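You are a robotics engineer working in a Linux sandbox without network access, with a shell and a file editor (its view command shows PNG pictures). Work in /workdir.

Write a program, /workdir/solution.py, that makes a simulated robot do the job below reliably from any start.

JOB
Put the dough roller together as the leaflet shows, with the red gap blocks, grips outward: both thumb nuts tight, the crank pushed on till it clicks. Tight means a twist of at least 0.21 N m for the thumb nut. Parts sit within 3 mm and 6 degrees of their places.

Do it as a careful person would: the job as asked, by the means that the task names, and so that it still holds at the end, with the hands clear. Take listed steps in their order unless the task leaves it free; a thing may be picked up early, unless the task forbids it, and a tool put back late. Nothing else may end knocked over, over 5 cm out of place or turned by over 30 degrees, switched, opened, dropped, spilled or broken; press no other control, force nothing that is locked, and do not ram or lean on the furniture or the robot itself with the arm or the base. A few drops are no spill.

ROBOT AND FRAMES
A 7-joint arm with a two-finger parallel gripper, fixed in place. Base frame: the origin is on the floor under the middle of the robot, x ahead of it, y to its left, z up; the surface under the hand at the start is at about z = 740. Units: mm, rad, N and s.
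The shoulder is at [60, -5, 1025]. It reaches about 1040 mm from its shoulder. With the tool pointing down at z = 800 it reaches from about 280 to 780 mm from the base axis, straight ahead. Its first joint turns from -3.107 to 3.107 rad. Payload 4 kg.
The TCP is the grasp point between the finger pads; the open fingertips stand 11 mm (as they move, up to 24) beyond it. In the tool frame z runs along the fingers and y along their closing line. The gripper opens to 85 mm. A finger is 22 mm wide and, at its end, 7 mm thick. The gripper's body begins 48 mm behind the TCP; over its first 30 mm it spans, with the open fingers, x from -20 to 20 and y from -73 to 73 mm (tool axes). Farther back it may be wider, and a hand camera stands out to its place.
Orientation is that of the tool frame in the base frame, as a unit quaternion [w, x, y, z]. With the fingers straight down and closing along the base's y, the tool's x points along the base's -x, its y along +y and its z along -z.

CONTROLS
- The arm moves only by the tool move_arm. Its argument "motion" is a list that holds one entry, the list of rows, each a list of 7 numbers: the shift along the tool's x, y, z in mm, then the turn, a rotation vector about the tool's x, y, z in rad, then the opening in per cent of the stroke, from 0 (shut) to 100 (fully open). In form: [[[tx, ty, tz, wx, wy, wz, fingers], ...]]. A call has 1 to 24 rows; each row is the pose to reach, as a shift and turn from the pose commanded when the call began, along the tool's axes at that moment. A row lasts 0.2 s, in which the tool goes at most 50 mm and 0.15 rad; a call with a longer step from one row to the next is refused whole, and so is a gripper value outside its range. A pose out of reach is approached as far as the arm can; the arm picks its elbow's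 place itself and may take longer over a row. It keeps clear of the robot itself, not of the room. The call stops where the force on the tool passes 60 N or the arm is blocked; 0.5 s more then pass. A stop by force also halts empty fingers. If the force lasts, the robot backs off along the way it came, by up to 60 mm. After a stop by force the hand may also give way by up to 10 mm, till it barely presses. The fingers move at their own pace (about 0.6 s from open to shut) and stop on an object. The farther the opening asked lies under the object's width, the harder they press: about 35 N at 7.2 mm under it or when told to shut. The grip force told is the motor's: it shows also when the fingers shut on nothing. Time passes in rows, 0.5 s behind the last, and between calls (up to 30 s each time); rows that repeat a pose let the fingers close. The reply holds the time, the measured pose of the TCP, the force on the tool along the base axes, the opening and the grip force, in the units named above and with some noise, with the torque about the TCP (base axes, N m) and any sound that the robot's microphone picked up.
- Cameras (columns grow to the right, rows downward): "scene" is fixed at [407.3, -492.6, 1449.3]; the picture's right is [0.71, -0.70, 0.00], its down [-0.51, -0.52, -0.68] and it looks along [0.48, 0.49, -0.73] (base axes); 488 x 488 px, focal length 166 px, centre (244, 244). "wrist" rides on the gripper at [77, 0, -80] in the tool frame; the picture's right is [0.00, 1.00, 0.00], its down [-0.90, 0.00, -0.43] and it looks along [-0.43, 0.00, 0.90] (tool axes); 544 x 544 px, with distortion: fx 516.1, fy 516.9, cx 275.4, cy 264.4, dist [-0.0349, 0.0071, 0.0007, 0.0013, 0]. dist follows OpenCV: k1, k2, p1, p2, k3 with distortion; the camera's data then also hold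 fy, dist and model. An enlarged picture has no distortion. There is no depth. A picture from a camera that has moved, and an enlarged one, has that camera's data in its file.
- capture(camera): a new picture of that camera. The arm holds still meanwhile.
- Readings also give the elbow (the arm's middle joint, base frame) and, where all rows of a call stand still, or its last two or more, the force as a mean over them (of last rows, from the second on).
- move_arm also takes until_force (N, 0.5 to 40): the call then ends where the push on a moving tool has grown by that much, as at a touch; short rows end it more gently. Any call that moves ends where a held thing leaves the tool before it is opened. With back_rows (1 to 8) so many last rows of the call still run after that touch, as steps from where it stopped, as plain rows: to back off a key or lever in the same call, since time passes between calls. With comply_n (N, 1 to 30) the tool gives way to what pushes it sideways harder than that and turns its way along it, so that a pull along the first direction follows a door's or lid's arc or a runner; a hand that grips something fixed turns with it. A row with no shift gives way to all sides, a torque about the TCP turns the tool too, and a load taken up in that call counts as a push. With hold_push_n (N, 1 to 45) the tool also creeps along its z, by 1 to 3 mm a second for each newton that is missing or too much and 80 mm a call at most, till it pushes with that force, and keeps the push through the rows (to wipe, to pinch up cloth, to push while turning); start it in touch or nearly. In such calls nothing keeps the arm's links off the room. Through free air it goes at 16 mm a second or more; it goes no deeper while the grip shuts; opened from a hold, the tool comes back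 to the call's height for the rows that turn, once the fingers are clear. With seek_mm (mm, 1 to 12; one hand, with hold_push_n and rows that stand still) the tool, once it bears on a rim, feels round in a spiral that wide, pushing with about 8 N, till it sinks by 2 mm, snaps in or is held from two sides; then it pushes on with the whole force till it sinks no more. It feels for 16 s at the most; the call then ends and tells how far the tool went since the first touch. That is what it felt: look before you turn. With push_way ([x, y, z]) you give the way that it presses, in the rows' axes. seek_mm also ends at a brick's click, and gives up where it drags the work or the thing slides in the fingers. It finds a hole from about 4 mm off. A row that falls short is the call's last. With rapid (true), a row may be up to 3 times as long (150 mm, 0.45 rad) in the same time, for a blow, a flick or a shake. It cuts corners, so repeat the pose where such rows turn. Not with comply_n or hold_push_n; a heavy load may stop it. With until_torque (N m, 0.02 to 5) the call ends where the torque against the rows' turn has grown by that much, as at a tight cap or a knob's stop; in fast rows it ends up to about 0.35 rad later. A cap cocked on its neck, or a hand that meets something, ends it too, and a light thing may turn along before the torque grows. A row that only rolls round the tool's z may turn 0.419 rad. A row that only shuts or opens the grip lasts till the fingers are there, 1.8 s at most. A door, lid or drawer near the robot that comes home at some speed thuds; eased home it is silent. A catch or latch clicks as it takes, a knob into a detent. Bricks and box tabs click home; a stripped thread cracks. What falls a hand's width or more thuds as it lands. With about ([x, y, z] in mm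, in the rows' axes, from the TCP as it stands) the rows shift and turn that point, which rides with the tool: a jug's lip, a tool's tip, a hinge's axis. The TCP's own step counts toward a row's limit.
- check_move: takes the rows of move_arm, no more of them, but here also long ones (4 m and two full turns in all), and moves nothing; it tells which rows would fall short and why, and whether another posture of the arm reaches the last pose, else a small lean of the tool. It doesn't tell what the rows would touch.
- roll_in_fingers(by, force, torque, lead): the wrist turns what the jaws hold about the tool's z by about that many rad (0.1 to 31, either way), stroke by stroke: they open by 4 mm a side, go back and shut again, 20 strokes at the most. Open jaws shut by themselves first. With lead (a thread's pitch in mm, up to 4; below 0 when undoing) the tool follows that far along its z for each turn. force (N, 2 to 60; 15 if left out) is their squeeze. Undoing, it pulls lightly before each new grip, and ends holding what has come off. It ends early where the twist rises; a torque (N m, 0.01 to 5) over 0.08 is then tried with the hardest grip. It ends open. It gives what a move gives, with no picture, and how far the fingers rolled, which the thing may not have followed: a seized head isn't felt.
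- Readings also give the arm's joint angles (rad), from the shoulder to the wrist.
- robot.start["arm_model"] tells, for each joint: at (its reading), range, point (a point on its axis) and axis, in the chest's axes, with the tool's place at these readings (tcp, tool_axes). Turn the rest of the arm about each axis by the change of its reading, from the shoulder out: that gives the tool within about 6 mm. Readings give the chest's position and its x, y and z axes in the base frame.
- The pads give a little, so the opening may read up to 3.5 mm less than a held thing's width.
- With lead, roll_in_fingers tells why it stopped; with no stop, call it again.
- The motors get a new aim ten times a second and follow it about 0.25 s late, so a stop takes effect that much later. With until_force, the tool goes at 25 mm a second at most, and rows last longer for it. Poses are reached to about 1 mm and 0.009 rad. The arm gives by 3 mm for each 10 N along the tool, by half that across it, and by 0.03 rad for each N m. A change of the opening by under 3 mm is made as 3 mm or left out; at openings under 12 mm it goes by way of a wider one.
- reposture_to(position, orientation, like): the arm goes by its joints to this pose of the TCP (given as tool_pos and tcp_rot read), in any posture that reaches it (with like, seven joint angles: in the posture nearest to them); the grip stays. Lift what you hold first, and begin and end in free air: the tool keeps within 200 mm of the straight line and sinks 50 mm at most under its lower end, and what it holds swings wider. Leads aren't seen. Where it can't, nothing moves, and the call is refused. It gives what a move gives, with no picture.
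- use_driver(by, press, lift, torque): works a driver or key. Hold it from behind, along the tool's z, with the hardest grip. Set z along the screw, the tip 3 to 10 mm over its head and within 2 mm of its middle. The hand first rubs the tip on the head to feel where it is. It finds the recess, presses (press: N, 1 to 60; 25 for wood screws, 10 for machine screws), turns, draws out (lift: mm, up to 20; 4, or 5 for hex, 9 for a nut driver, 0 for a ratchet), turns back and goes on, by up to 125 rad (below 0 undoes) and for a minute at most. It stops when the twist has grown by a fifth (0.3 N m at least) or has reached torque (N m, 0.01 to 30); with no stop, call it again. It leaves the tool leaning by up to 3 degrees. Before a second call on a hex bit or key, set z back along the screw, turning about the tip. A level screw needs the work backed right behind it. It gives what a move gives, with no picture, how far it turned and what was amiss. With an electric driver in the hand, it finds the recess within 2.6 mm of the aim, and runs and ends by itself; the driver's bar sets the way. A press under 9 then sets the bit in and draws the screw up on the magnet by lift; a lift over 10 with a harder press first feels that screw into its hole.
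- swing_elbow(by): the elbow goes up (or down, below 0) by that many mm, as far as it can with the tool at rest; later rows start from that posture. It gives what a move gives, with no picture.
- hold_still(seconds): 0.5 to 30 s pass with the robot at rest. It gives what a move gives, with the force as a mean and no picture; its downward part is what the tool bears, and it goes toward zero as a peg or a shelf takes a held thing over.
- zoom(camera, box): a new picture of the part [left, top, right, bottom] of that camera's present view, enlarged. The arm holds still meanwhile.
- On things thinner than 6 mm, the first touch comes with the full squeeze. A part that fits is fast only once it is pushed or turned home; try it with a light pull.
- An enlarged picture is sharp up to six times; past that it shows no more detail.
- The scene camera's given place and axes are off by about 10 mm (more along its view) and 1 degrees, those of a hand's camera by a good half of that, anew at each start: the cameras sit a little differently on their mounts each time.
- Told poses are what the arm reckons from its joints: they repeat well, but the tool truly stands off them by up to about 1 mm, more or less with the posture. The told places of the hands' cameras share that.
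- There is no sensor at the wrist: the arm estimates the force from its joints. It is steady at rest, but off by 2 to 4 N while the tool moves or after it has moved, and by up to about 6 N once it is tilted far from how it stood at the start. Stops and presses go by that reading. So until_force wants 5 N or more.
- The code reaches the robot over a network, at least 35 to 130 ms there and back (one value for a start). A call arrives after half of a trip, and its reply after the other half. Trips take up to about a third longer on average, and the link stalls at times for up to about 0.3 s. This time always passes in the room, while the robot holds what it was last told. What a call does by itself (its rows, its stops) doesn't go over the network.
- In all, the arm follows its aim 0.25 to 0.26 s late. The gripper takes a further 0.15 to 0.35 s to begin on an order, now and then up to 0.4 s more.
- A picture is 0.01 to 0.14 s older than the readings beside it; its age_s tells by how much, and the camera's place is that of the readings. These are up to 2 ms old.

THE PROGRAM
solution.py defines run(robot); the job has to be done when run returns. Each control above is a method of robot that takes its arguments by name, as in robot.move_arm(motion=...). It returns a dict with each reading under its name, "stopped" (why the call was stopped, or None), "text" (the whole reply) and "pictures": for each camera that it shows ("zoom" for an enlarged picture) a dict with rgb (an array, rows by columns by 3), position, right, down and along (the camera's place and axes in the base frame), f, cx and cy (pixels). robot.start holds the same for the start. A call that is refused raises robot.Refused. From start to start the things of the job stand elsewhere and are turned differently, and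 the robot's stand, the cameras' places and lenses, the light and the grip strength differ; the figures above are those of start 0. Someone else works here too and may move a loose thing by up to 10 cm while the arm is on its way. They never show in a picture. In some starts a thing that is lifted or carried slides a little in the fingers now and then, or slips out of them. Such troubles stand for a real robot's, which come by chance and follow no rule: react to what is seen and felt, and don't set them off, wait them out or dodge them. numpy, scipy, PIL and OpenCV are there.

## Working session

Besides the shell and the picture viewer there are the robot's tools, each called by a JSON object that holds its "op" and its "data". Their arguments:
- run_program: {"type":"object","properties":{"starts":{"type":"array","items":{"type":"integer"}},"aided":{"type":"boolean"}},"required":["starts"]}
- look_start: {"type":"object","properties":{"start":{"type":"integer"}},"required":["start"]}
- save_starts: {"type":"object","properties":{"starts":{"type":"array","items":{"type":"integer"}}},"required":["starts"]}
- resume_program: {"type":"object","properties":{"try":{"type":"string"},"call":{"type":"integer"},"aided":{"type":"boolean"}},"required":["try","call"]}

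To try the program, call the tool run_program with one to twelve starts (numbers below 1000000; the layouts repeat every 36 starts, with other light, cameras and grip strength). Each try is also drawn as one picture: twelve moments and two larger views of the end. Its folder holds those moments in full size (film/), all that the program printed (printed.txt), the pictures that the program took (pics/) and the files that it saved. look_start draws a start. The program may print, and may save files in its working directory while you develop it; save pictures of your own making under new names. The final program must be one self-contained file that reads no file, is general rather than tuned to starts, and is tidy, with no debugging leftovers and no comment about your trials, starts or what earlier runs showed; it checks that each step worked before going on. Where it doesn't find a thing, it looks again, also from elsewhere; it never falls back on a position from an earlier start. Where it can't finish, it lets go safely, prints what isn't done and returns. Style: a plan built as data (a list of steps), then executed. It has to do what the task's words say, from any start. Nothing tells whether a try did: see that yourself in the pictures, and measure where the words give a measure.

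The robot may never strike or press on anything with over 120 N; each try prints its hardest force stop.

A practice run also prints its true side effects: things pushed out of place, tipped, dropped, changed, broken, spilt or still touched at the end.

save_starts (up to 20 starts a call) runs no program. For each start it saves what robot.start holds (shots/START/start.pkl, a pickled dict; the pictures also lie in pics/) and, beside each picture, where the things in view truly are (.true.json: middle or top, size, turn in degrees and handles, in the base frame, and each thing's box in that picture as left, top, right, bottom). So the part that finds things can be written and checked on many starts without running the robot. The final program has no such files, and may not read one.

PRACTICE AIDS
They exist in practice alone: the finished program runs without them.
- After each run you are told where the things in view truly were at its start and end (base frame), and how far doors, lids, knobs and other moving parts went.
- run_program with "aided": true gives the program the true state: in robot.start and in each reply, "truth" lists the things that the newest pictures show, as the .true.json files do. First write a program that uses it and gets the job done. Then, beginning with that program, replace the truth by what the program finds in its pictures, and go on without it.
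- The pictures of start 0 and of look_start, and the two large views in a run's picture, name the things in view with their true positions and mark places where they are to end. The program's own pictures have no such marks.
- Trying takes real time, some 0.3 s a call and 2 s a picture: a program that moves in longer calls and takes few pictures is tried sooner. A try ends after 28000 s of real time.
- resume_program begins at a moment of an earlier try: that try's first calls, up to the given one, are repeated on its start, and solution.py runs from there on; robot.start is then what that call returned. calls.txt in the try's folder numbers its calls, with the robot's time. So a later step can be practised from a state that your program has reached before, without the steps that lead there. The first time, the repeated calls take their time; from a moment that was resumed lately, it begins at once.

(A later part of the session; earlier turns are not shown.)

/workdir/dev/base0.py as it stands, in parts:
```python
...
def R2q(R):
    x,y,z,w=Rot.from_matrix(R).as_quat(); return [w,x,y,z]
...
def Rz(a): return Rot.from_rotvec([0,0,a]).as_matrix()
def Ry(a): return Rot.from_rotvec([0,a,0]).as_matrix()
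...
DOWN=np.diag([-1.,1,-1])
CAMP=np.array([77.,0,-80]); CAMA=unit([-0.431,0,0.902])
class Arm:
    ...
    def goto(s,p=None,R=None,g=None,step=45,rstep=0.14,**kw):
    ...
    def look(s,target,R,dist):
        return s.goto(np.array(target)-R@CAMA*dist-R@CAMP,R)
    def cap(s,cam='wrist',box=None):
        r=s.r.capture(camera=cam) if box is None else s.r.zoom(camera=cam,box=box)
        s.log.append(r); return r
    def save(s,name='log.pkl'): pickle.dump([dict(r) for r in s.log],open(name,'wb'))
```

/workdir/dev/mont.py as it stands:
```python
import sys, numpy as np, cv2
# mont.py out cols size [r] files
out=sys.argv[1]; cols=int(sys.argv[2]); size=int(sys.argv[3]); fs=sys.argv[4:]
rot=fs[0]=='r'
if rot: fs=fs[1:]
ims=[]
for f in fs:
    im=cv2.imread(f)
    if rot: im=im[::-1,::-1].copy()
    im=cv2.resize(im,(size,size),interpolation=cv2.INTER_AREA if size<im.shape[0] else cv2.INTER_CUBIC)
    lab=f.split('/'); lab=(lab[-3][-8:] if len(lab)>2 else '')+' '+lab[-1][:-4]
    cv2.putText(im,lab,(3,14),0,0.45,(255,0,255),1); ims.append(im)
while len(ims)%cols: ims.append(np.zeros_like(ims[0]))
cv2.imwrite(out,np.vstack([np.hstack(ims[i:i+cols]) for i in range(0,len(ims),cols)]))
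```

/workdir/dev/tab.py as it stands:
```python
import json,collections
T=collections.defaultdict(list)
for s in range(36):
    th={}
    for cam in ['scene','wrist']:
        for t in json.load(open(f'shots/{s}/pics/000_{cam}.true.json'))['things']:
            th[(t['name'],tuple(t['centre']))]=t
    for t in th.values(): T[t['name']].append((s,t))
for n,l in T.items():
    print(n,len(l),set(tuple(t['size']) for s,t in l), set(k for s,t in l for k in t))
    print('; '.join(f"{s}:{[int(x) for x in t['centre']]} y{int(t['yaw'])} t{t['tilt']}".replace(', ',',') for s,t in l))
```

View /workdir/dev/m.png

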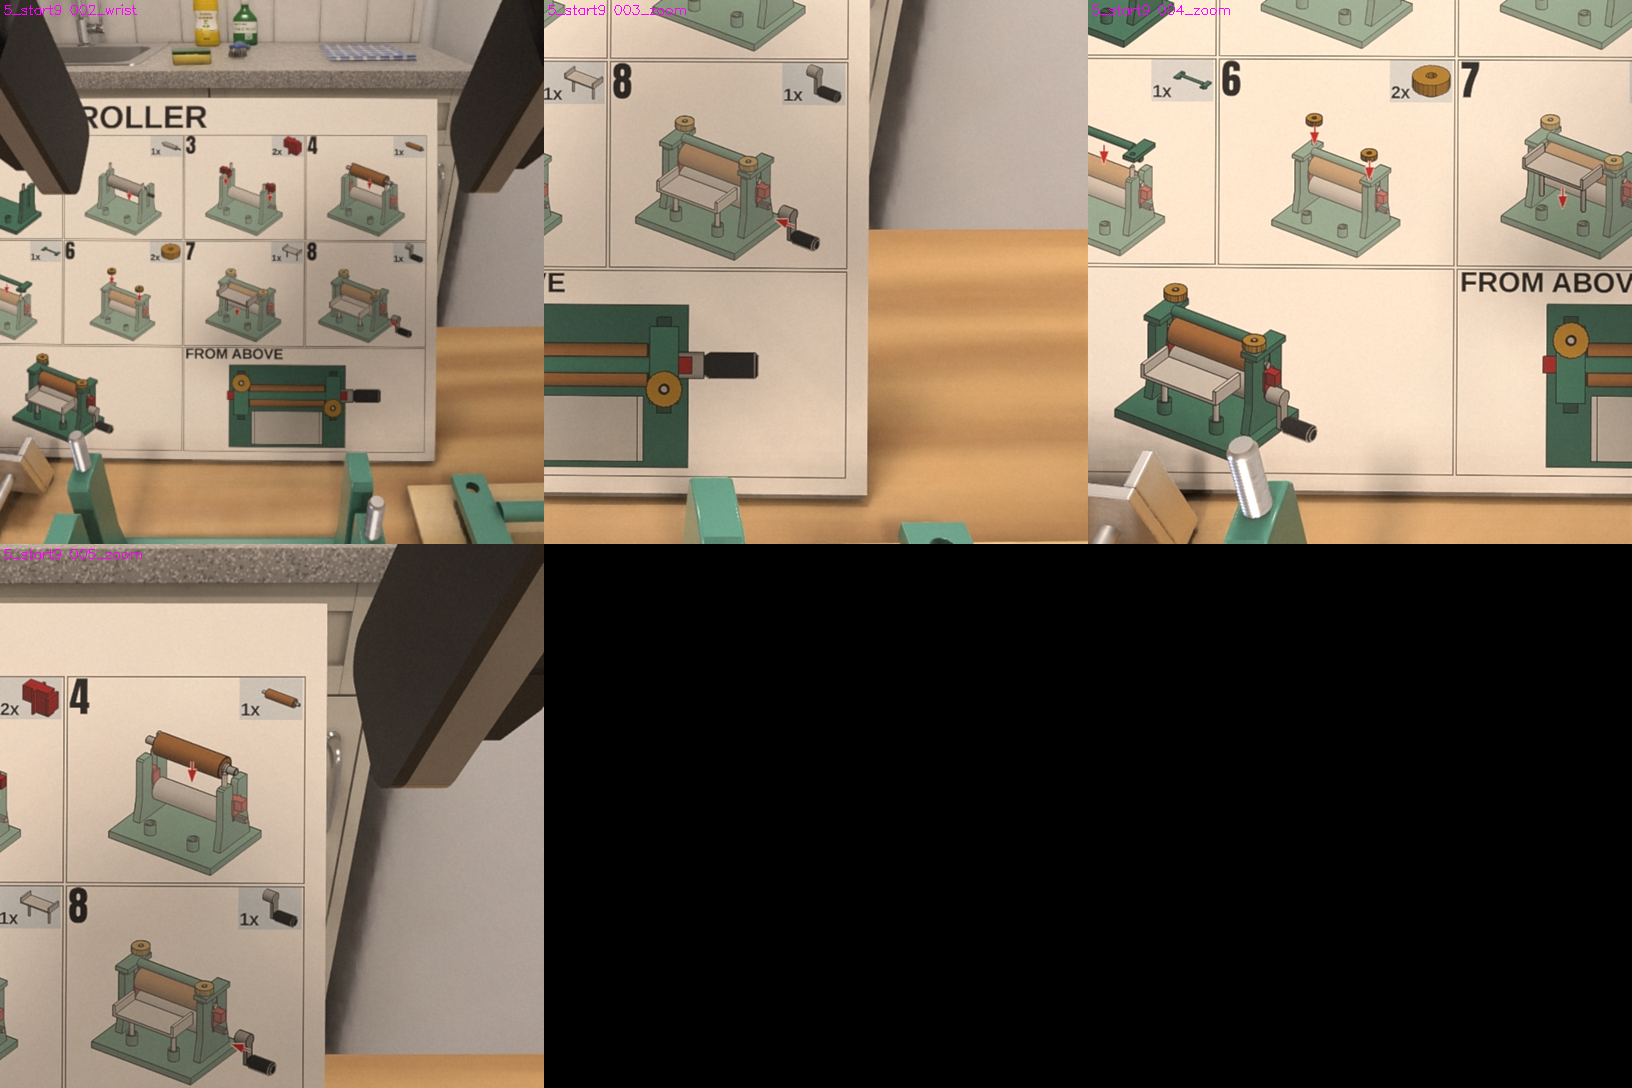

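```bash
cd /workdir; cat dev/base0.py > solution.py; cat >> solution.py <<'E'
def run(robot):
    a=Arm(robot)
    R=Ry(-0.6)@DOWN
    r=a.look([880,129,870],R,470)
    r=a.cap()
    for y in (345,250):
        for x in (440,330,220,110):
            a.cap('wrist',[x-57,y-57,x+57,y+57])
    for x in (385,160): a.cap('wrist',[x-75,160-75,x+75,160+75])
E
```

```text
(no output)
```

{"op": "run_program", "data": {"starts": [9]}}

```text
start 9: the program ran to its end; ended at 3 s after 12 calls; force stops 0; side effects: none; picture: runs/006_start9/film.png
truly, at the start (base frame, mm): dough roller frame middle [661.0, 84.0, 813.0], turned -90.0 degrees; steel roller middle [538.0, 409.0, 768.0], turned 178.0 degrees; wooden roller middle [613.0, 416.0, 768.0], turned 178.0 degrees; feed table middle [754.0, 297.0, 762.0], turned -97.0 degrees; red gap block middle [514.0, -239.0, 764.0], turned -169.0 degrees; red gap block middle [647.0, -82.0, 764.0], turned -111.0 degrees; top bridge middle [732.0, -165.0, 765.0], turned -90.0 degrees; thumb nut middle [558.0, -115.0, 757.0], turned -104.0 degrees; thumb nut middle [475.0, -121.0, 747.0], turned 149.0 degrees; roller crank middle [650.0, -169.0, 761.0], turned 0.0 degrees
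truly, at the end (base frame, mm): dough roller frame middle [661.0, 84.0, 813.0], turned -90.0 degrees; steel roller middle [538.0, 409.0, 768.0], turned 178.0 degrees; wooden roller middle [613.0, 416.0, 768.0], turned 178.0 degrees; feed table middle [754.0, 297.0, 762.0], turned -97.0 degrees; red gap block middle [514.0, -239.0, 764.0], turned -169.0 degrees; red gap block middle [647.0, -82.0, 764.0], turned -111.0 degrees; top bridge middle [732.0, -165.0, 765.0], turned -90.0 degrees; thumb nut middle [558.0, -115.0, 757.0], turned -104.0 degrees; thumb nut middle [475.0, -121.0, 747.0], turned 149.0 degrees; roller crank middle [650.0, -169.0, 761.0], turned 0.0 degrees; dough roller leaflet middle [899.0, 129.0, 873.0], turned -91.0 degrees; roller board middle [632.0, 405.0, 755.0], turned -92.0 degrees
```

```bash
cd /workdir; python3 dev/mont.py dev/m.png 4 480 r $(ls runs/006_start9/pics/0*.png | tail -11)
```

```text
(no output)
```

View /workdir/dev/m.png

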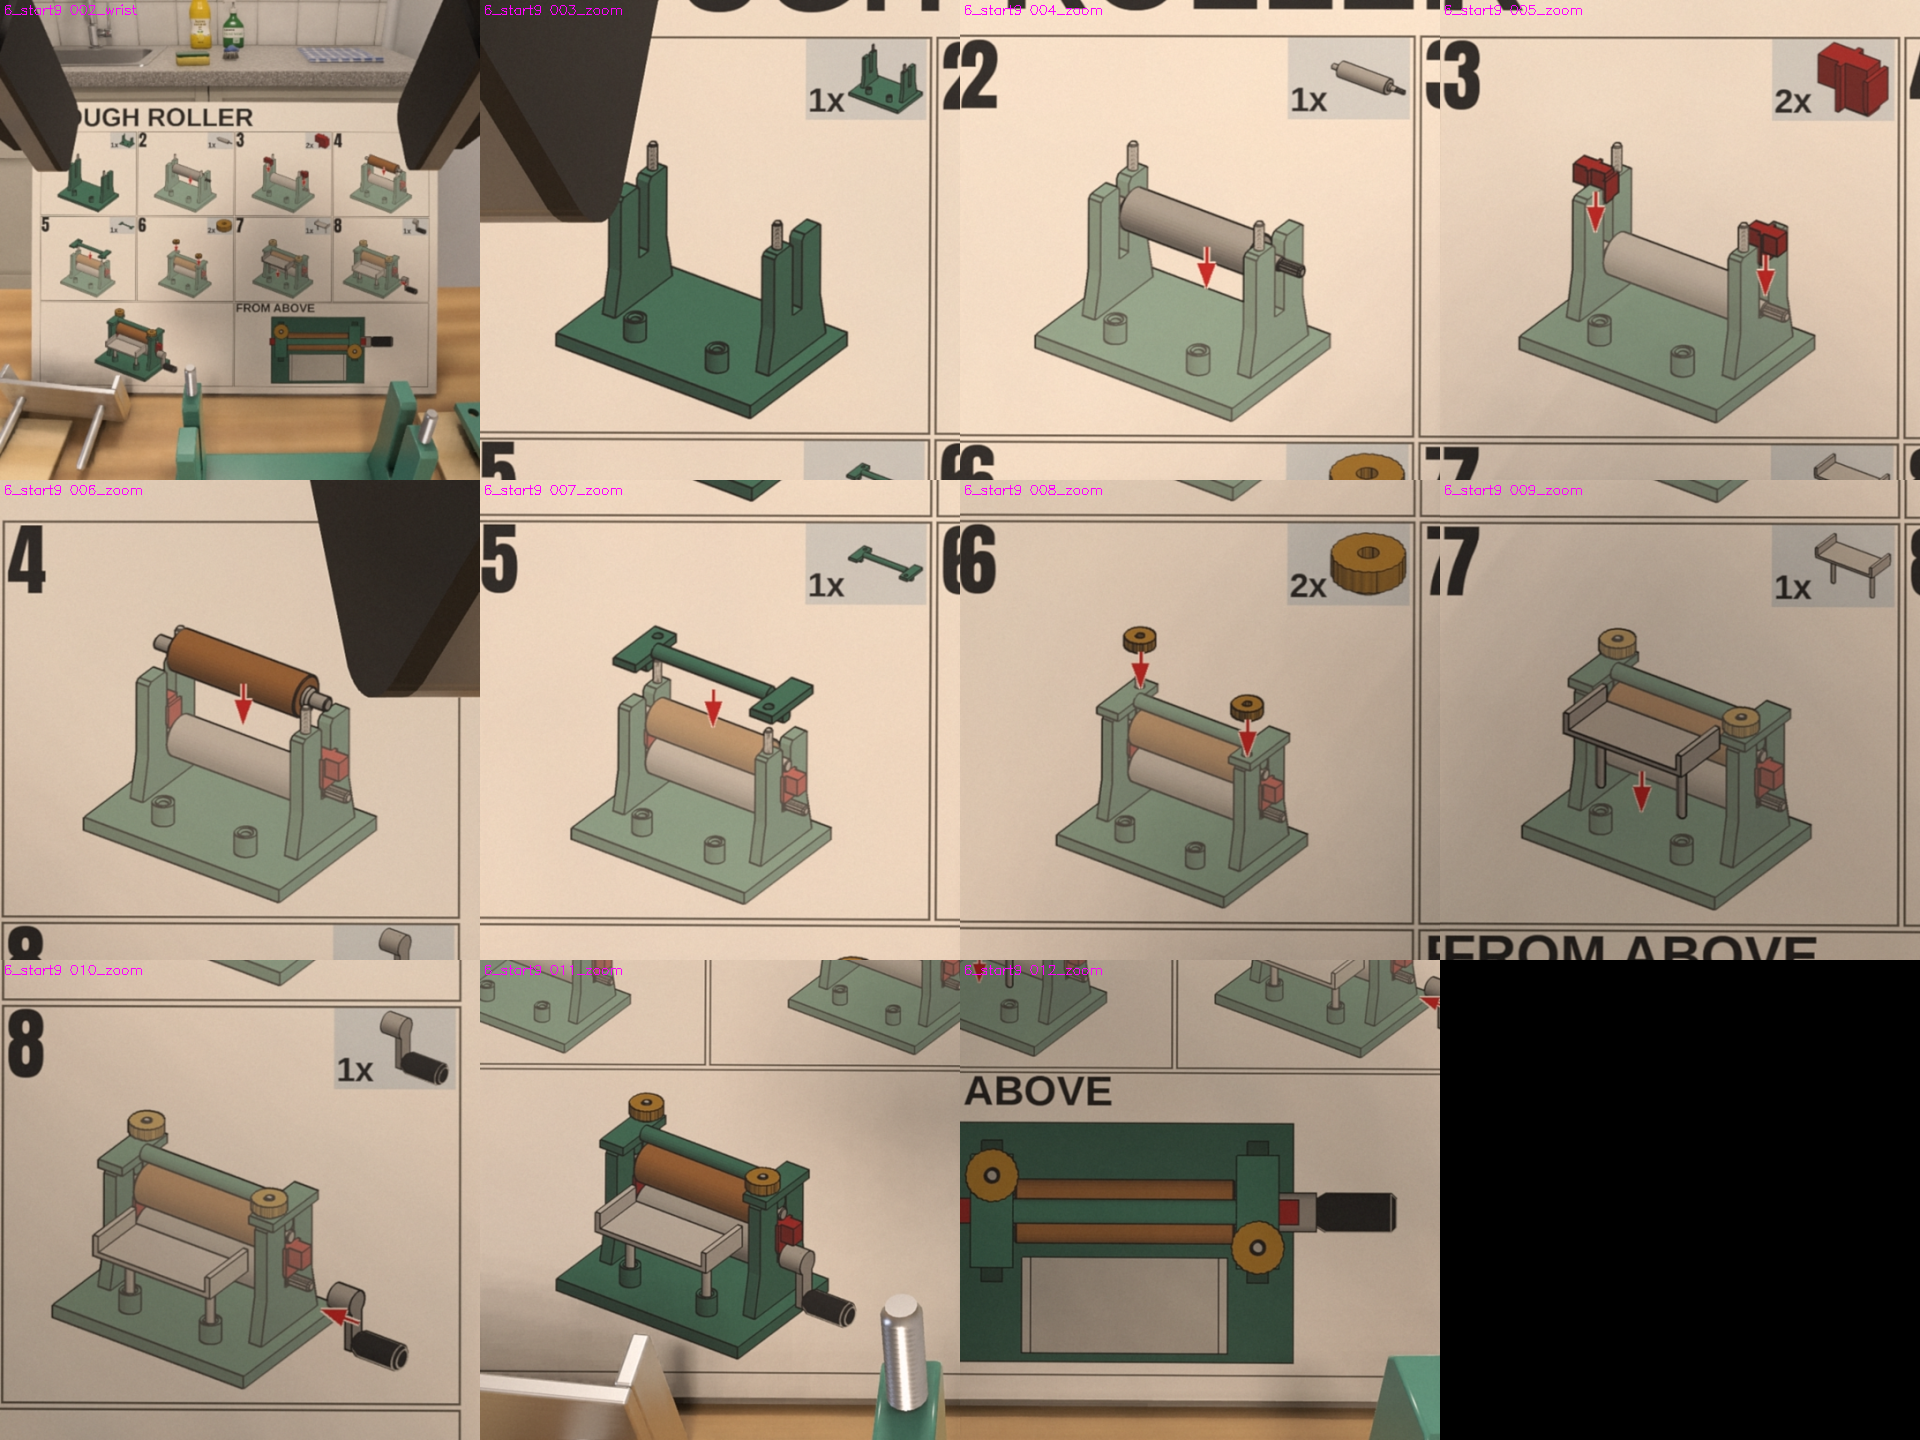

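```bash
cd /workdir; cat >> dev/base0.py <<'E'
def project(pic,P):
    d=np.array(P,float)-pic['position']; x=d@pic['right']/(d@pic['along']); y=d@pic['down']/(d@pic['along'])
    return np.array([pic['cx']+pic['f']*x,pic['cy']+pic['f']*y])
def viewR(az,ang): return Rz(np.radians(az))@Ry(-np.radians(ang-25.5))@DOWN
def shot(a,target,az,ang,dist,span,full=False):
    R=viewR(az,ang); p=np.array(target)-R@CAMA*dist-R@CAMP
    hi=np.array([p[0],p[1],max(p[2],1060)])
    if np.linalg.norm(Rot.from_matrix(a.R.T@R).as_rotvec())>0.01 or np.linalg.norm(a.p-p)>100:
        a.goto([a.p[0],a.p[1],max(a.p[2],1060)])
        try:
            r=a.r.reposture_to(position=[float(x) for x in hi],orientation=[float(x) for x in R2q(R)]); a.p=hi; a.R=R
        except a.r.Refused as e:
            print('refused',target,az,ang,e); return
    r=a.goto(p,R)
    err=np.linalg.norm(np.array(r['tool_pos'])-p)
    if err>3: print('short',err,r['text'])
    h=min(516*span/dist/2,262)
    if full: a.cap()
    a.cap('wrist',[275-h,264-h,275+h,264+h])
E
cat dev/base0.py > solution.py; cat >> solution.py <<'E'
def run(robot):
    a=Arm(robot)
    print(robot.check_move(motion=[[[0,0,0,0,0,1.5*k,100] for k in range(1,4)]])['text'])
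    print(robot.check_move(motion=[[[0,0,0,0,0,-1.5*k,100] for k in range(1,4)]])['text'])
    F=[661,84,810]
    for az,ang in ((0,0),(0,50),(90,50),(-90,50),(45,35),(-45,35),(180,10)): shot(a,F,az,ang,360,260)
    B=[514,-239,764]
    for az,ang in ((0,0),(11,60),(101,60),(-79,60),(-35,45)): shot(a,B,az,ang,220,55)
    C=[650,-169,761]
    for az,ang in ((0,0),(0,50),(90,60),(-90,55)): shot(a,C,az,ang,230,100)
    G=[732,-165,765]
    for az,ang in ((0,0),(0,55),(-90,50)): shot(a,G,az,ang,260,200)
    for az,ang in ((0,0),(0,60)): shot(a,[475,-121,747],az,ang,220,50)
    S=[575,412,768]
    for az,ang in ((0,0),(0,50),(90,60)): shot(a,S,az,ang,280,210)
    for az,ang in ((0,0),(0,55),(90,55)): shot(a,[538,325,768],az,ang,220,70)
    for az,ang in ((0,0),(0,45),(50,45)): shot(a,[754,297,762],az,ang,280,160)
    a.save()
E
```

```text
(no output)
```

{"op": "run_program", "data": {"starts": [9], "aided": true}}

```text
start 9: the program ran to its end; ended at 229 s after 100 calls; force stops 0; side effects: none; picture: runs/007_start9/film.png
truly, at the start (base frame, mm): dough roller frame middle [661.0, 84.0, 813.0], turned -90.0 degrees; steel roller middle [538.0, 409.0, 768.0], turned 178.0 degrees; wooden roller middle [613.0, 416.0, 768.0], turned 178.0 degrees; feed table middle [754.0, 297.0, 762.0], turned -97.0 degrees; red gap block middle [514.0, -239.0, 764.0], turned -169.0 degrees; red gap block middle [647.0, -82.0, 764.0], turned -111.0 degrees; top bridge middle [732.0, -165.0, 765.0], turned -90.0 degrees; thumb nut middle [558.0, -115.0, 757.0], turned -104.0 degrees; thumb nut middle [475.0, -121.0, 747.0], turned 149.0 degrees; roller crank middle [650.0, -169.0, 761.0], turned 0.0 degrees
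truly, at the end (base frame, mm): dough roller frame middle [661.0, 84.0, 813.0], turned -90.0 degrees; steel roller middle [538.0, 409.0, 768.0], turned 178.0 degrees; wooden roller middle [613.0, 416.0, 768.0], turned 178.0 degrees; feed table middle [754.0, 297.0, 762.0], turned -97.0 degrees; red gap block middle [514.0, -239.0, 764.0], turned -169.0 degrees; red gap block middle [647.0, -82.0, 764.0], turned -111.0 degrees; top bridge middle [732.0, -165.0, 765.0], turned -90.0 degrees; thumb nut middle [558.0, -115.0, 757.0], turned -104.0 degrees; thumb nut middle [475.0, -121.0, 747.0], turned 149.0 degrees; roller crank middle [650.0, -169.0, 761.0], turned 0.0 degrees; dough roller leaflet middle [899.0, 129.0, 873.0], turned -91.0 degrees; roller board middle [632.0, 405.0, 755.0], turned -92.0 degrees; crank board middle [634.0, -165.0, 745.0], turned -90.0 degrees
every row is in reach
would fall short: row 1, 2, 3 (row 1: joint 6, 7 at its end (1 is at the shoulder); short by 1.0 mm and 0.244 rad; another posture of the arm reaches the last pose)
refused [661, 84, 810] 0 0 it found no way there; nothing moved
refused [661, 84, 810] -90 50 it found no way there; nothing moved
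refused [514, -239, 764] 0 0 it found no way there; nothing moved
refused [514, -239, 764] 101 60 it found no way there; nothing moved
refused [650, -169, 761] 0 0 it found no way there; nothing moved
refused [650, -169, 761] 90 60 it found no way there; nothing moved
refused [732, -165, 765] 0 0 it found no way there; nothing moved
refused [732, -165, 765] -90 50 it found no way there; nothing moved
short 85.26604332432755 time_s: 134.1
tool_pos: [394.8, -121.5, 919.8]
tcp_rot: [0.296, -0.002, 0.955, 0.002]
wrist_force: [-0.8, -0.6, -1.0]
moment: [0.07, -0.07, -0.12]
gripper_width: 85.2
finger_force: 0.0
joint angles: [1.251, -0.276, 1.772, 2.532, -0.916, 0.075, -1.637]
elbow: [37.9, -107.0, 1430.9]
out of reach, approached as far as the arm can: row 4 (row 4: joint 4 at its end (1 is at the shoulder); short by 11.0 mm and 0.0 rad)
joints allow a turn about the tool's z of: [1.745, -6.283]
chest position: [0.1, -0.0, 1024.7]
chest axes: [[1.0, 0.0, 0.0], [0.0, 1.0, 0.0], [0.0, 0.0, 1.0]]
refused [575, 412, 768] 0 0 it found no way there; nothing moved
refused [538, 325, 768] 0 0 it found no way there; nothing moved
refused [754, 297, 762] 0 0 it found no way there; nothing moved
```

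```bash
cd /workdir; ls runs/007_start9/pics/*zoom.png | wc -l;  python3 dev/mont.py dev/m.png 3 544 r $(ls runs/007_start9/pics/*zoom.png | head -9);python3 dev/mont.py dev/m2.png 4 480 r $(ls runs/007_start9/pics/*zoom.png | tail -n +10)
```

```text
19
```

View /workdir/dev/m.png

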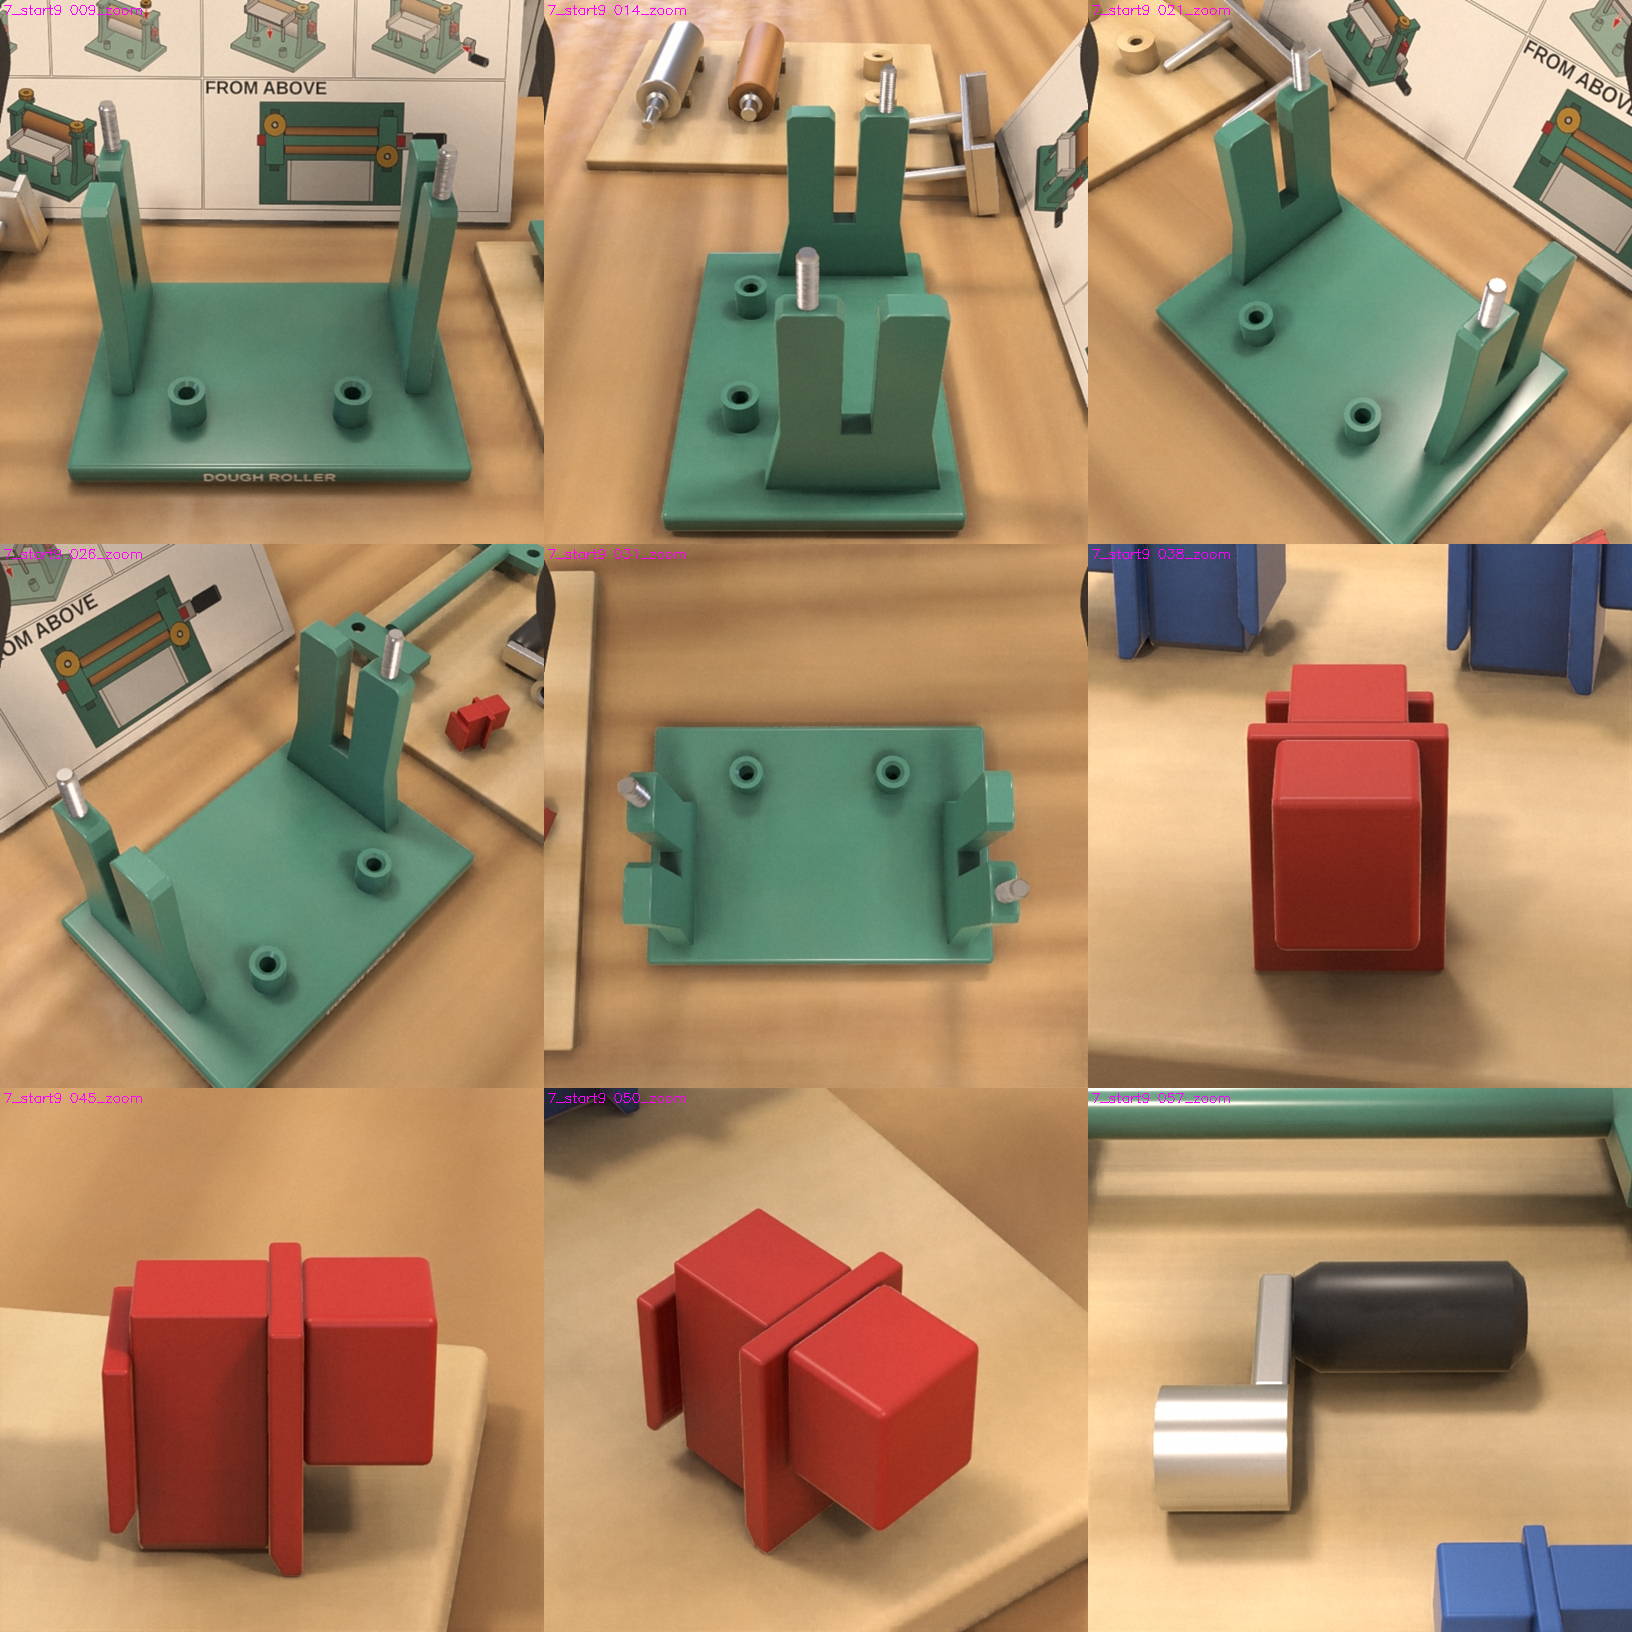

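View /workdir/dev/m2.png

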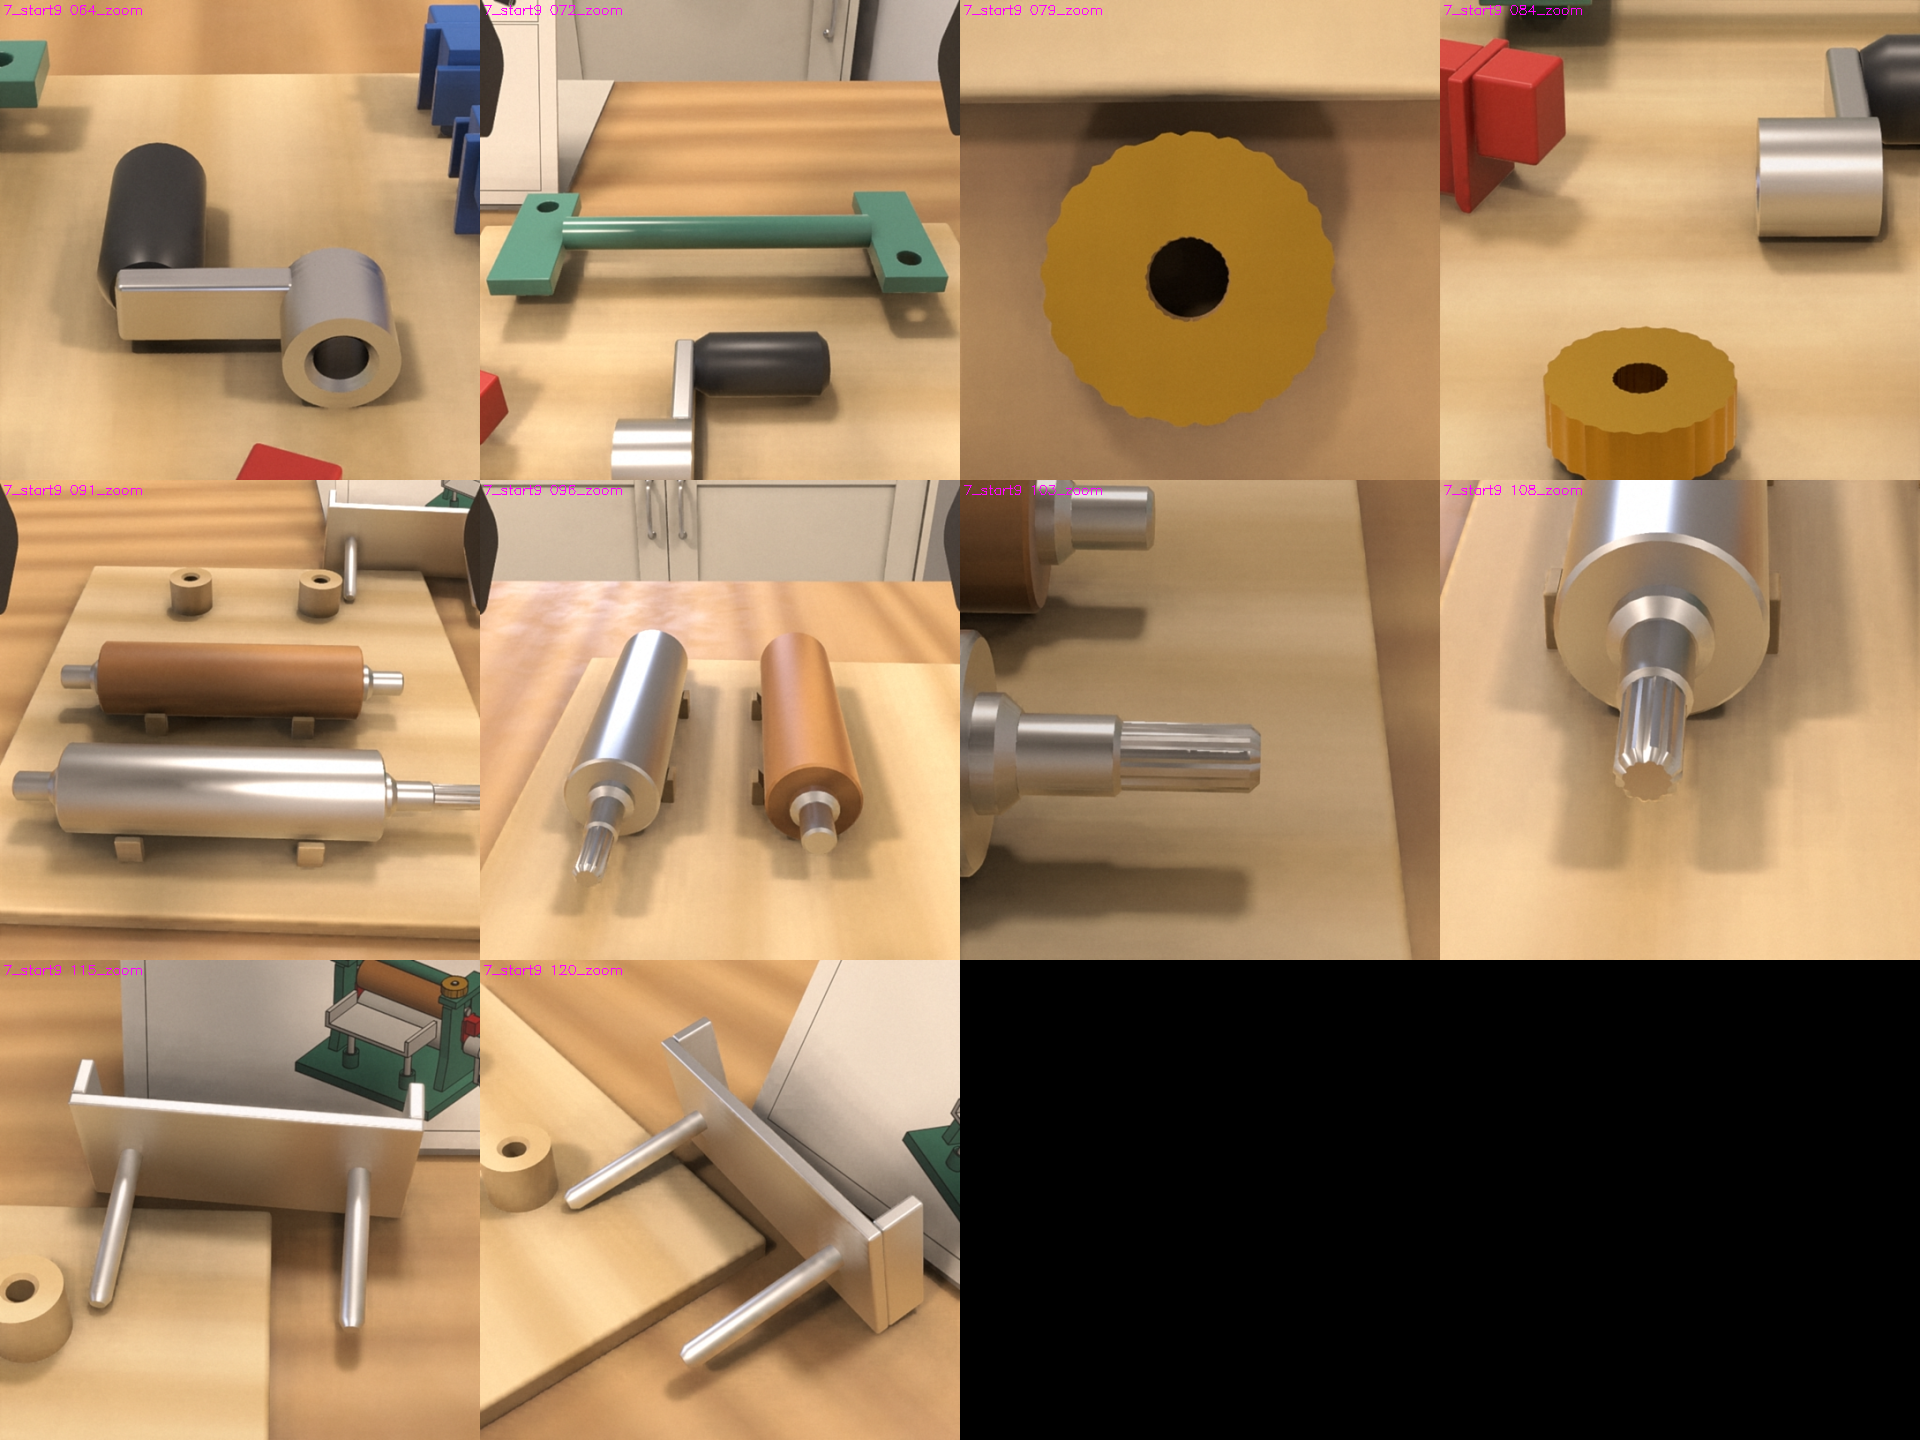

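```bash
cd /workdir; mkdir -p src
cat > src/a_geom.py <<'E'
import itertools
from collections import namedtuple

import cv2
import numpy as np
from scipy.spatial.transform import Rotation

X, Y, Z = np.eye(3)


# ---------------------------------------------------------------- poses (4 x 4, mm)

def unit(v):
    v = np.asarray(v, float)
    return v / np.maximum(np.linalg.norm(v, axis=-1, keepdims=True), 1e-12)


def pose(rot=np.eye(3), at=(0, 0, 0)):
    T = np.eye(4)
    T[:3, :3], T[:3, 3] = rot, at
    return T


def shift(*v):
    return pose(at=np.ravel(v))


def turn(axis, degrees):
    return pose(Rotation.from_rotvec(unit(axis) * np.radians(degrees)).as_matrix())


def inv(T):
    return pose(T[:3, :3].T, -T[:3, :3].T @ T[:3, 3])


def apply(T, points):
    return np.asarray(points, float) @ T[:3, :3].T + T[:3, 3]


def rotvec(rot):
    return Rotation.from_matrix(rot[:3, :3]).as_rotvec()


def nudged(T, step):
    """T shifted by step[:3] and turned about its own origin by step[3:], in the outer axes."""
    return pose(Rotation.from_rotvec(step[3:]).as_matrix() @ T[:3, :3], T[:3, 3] + step[:3])


def offset(A, B):
    """The step that nudges A onto B."""
    return np.r_[B[:3, 3] - A[:3, 3], rotvec(B[:3, :3] @ A[:3, :3].T)]


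def gap(A, B):
    """Distance (mm) and angle (degrees) between two poses."""
    step = offset(A, B)
    return np.linalg.norm(step[:3]), np.degrees(np.linalg.norm(step[3:]))


def angle(a, b):
    return np.degrees(np.arccos(np.clip(unit(a) @ unit(b), -1, 1)))


def swing(a, b):
    """The least turn that takes direction a to direction b."""
    axis = np.cross(a, b)
    if np.linalg.norm(axis) < 1e-9:
        axis = np.cross(a, X if abs(a[0]) < 0.9 else Y)
    return turn(axis, angle(a, b))


def heading(v):
    return np.degrees(np.arctan2(v[1], v[0]))


# ---------------------------------------------------------------- shapes from convex solids

# edges: rows of start, end and the normals of the two faces; rods: rows of start, end, radius
Solid = namedtuple("Solid", "planes corners edges rods")
AXES = {"x": np.array([Y, Z, X]), "y": np.array([Z, X, Y]), "z": np.eye(3)}


def prism(outline, axis, lo, hi):
    """A convex outline (anticlockwise, in the two axes that follow `axis`) drawn from lo to hi."""
    u, v, w = AXES[axis]
    ring = np.array([a * u + b * v for a, b in outline])
    ahead = np.roll(ring, -1, 0)
    normals = unit(np.cross(ahead - ring, w))
    edges = []
    for i, (a, b, n) in enumerate(zip(ring, ahead, normals)):
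        edges += [(a + lo * w, b + lo * w, n, -w), (a + hi * w, b + hi * w, n, w),
                  (a + lo * w, a + hi * w, n, normals[i - 1])]
    planes = np.vstack([np.c_[normals, (normals * ring).sum(1)], [*w, hi], [*-w, -lo]])
    return Solid(planes, np.vstack([ring + lo * w, ring + hi * w]), edges, [])


def box(x0, x1, y0, y1, z0, z1):
    (x0, x1), (y0, y1) = sorted((x0, x1)), sorted((y0, y1))
    return prism([(x0, y0), (x1, y0), (x1, y1), (x0, y1)], "z", z0, z1)


def circle(axis, centre, radius, level, n1, n2, count=48):
    """Edges round `axis`; n1 and n2 are the faces' normals as (radial, axial)."""
    u, v, w = AXES[axis]
    middle = centre[0] * u + centre[1] * v + level * w
    count = int(np.clip(radius * 3, 16, count))
    half = np.pi / count
    edges = []
    for a in np.arange(count) * 2 * half:
        out = np.cos(a) * u + np.sin(a) * v
        side = np.cross(w, out) * radius * half
        at = middle + radius * out
        edges.append((at - side, at + side, n1[0] * out + n1[1] * w, n2[0] * out + n2[1] * w))
    return edges


def rod(axis, centre, radius, lo, hi, bevel=(0, 0), bore=0):
    """A cylinder with bevelled ends; a bore shows as a circle on both of them."""
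    u, v, w = AXES[axis]
    middle = centre[0] * u + centre[1] * v
    a = np.arange(12) * np.pi / 6
    out = np.outer(np.cos(a), u) + np.outer(np.sin(a), v)
    planes = [np.c_[out, out @ middle + radius * np.cos(np.pi / 12)], [*w, hi], [*-w, -lo]]
    edges, corners = [], []
    for level, sign, cut in ((lo, -1, bevel[0]), (hi, 1, bevel[1])):
        corners += [middle + out * radius + (level - sign * cut) * w, middle + out * (radius - cut) + level * w]
        slope = unit([1, sign]) if cut else (1, 0)
        edges += circle(axis, centre, radius - cut, level, slope, (0, sign))
        if cut:
            edges += circle(axis, centre, radius, level - sign * cut, (1, 0), slope)
            normals = unit(out + sign * w)
            planes.append(np.c_[normals, (normals * corners[-1]).sum(1) - 0.04 * radius])
        if bore:
            edges += circle(axis, centre, bore, level, (0, sign), (0, sign))
    limb = (middle + (lo + bevel[0]) * w, middle + (hi - bevel[1]) * w, radius)
    return Solid(np.vstack(planes), np.vstack(corners), edges, [limb])


class Shape:
    """A union of convex solids, with points along its edges every `spacing` mm."""

    def __init__(self, spacing, *solids):
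        self.solids = solids
        self.planes = np.vstack([s.planes for s in solids])
        self.first_plane = np.cumsum([0] + [len(s.planes) for s in solids[:-1]])
        self.corners = np.vstack([s.corners for s in solids])
        self.middle = (self.corners.min(0) + self.corners.max(0)) / 2
        self.radius = np.linalg.norm(self.corners - self.middle, axis=1).max()

        def along(a, b):
            count = max(1, int(np.linalg.norm(b - a) / spacing + 0.377))
            return [(a + (b - a) * (k + 0.5) / count, unit(b - a)) for k in range(count)]

        marks = np.array([(p, t, n1, n2) for s in solids for a, b, n1, n2 in s.edges for p, t in along(a, b)])
        point, _, n1, n2 = marks.transpose(1, 0, 2)
        keep = self.distance(point) > -0.1
        for top, side in ((n1, n2), (n2, n1)):
            beyond = point + 0.5 * unit(side - top * (side * top).sum(1, keepdims=True))
            flush = (self.distance(beyond - 0.2 * top) < 0) & (self.distance(beyond + 0.2 * top) > 0)
            keep &= ~flush | ((top * side).sum(1) > 0.99)
        self.marks = marks[keep]
        self.limbs = np.array([(*p, *t, r) for s in solids for a, b, r in s.rods for p, t in along(a, b)]).reshape(-1, 7)

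    def distance(self, points):
        """A lower bound of each point's distance from the shape; below 0 inside."""
        heights = points @ self.planes[:, :3].T - self.planes[:, 3]
        return np.maximum.reduceat(heights, self.first_plane, axis=1).min(1)

    def hides(self, eye, points, grow):
        """Which points the shape, grown by `grow` mm, hides from the eye."""
        room = self.planes[:, 3] + grow - self.planes[:, :3] @ eye
        rate = (points - eye) @ self.planes[:, :3].T
        rate[np.abs(rate) < 1e-9] = 1e-9
        reach = room / rate
        enter = np.maximum.reduceat(np.where(rate < 0, reach, 0), self.first_plane, axis=1)
        leave = np.minimum.reduceat(np.where(rate > 0, reach, 1), self.first_plane, axis=1)
        return (np.maximum(enter, 0) < np.minimum(leave, 1)).any(1)

    def outline(self, eye):
        """Edge points that show from the eye, their tangents, and which of them bound the shape."""
        point, tangent, n1, n2 = self.marks.transpose(1, 0, 2)
        sight = unit(eye - point)
        f1, f2 = (n1 * sight).sum(1), (n2 * sight).sum(1)
        bounds = np.minimum(f1, f2) <= 0
        show = np.maximum(f1, f2) > 0.03
        points, tangents, bounding = [point[show]], [tangent[show]], [bounds[show]]
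        centre, axis, radius = self.limbs[:, :3], self.limbs[:, 3:6], self.limbs[:, 6:]
        out = eye - centre
        out -= axis * (out * axis).sum(1, keepdims=True)
        ratio = radius / np.maximum(np.linalg.norm(out, axis=1, keepdims=True), 1.01 * radius)
        for sign in (-1, 1):
            points.append(centre + radius * (ratio * unit(out) + sign * np.sqrt(1 - ratio ** 2) * np.cross(axis, unit(out))))
            tangents.append(axis)
            bounding.append(np.ones(len(axis), bool))
        points, tangents, bounding = map(np.concatenate, (points, tangents, bounding))
        free = ~self.hides(eye, points, -0.15)
        return points[free], tangents[free], bounding[free]
E
python3 - <<'E'
import pickle
L=pickle.load(open('/workdir/runs/007_start9/log.pkl','rb'))
print({k:v for k,v in L[0]['pictures']['zoom'].items() if k!='rgb'}); print({k:v for k,v in L[0].items() if k not in('pictures','truth')})
import numpy as np
from scipy.spatial.transform import Rotation as Rot
for r in L:
    p=r['pictures']['zoom']; q=r['tcp_rot']; R=Rot.from_quat([*q[1:],q[0]]).as_matrix()
    print(np.round(R.T@(p['position']-r['tool_pos']),2), np.round(R.T@p['along'],4),np.round(R.T@p['right'],4), p['f'],p['cx'],p['cy'],p.get('fy'), r['joint angles'])
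E
```

```text
{'position': array([ 384.3,   83.1, 1041.1]), 'right': array([-3.6e-03,  1.0e+00,  4.0e-04]), 'down': array([0.6412, 0.002 , 0.7674]), 'along': array([ 0.7674,  0.0029, -0.6412]), 'f': 746.6, 'cx': 273.0, 'cy': 272.8, 'age_s': 0.023}
{'stopped': None, 'text': '1.45 times; it has an f, cx and cy of its own', '1.45 times; it has an f, cx and cy of its own': ''}Traceback (most recent call last):
  File "<stdin>", line 7, in <module>
KeyError: 'tcp_rot'
```

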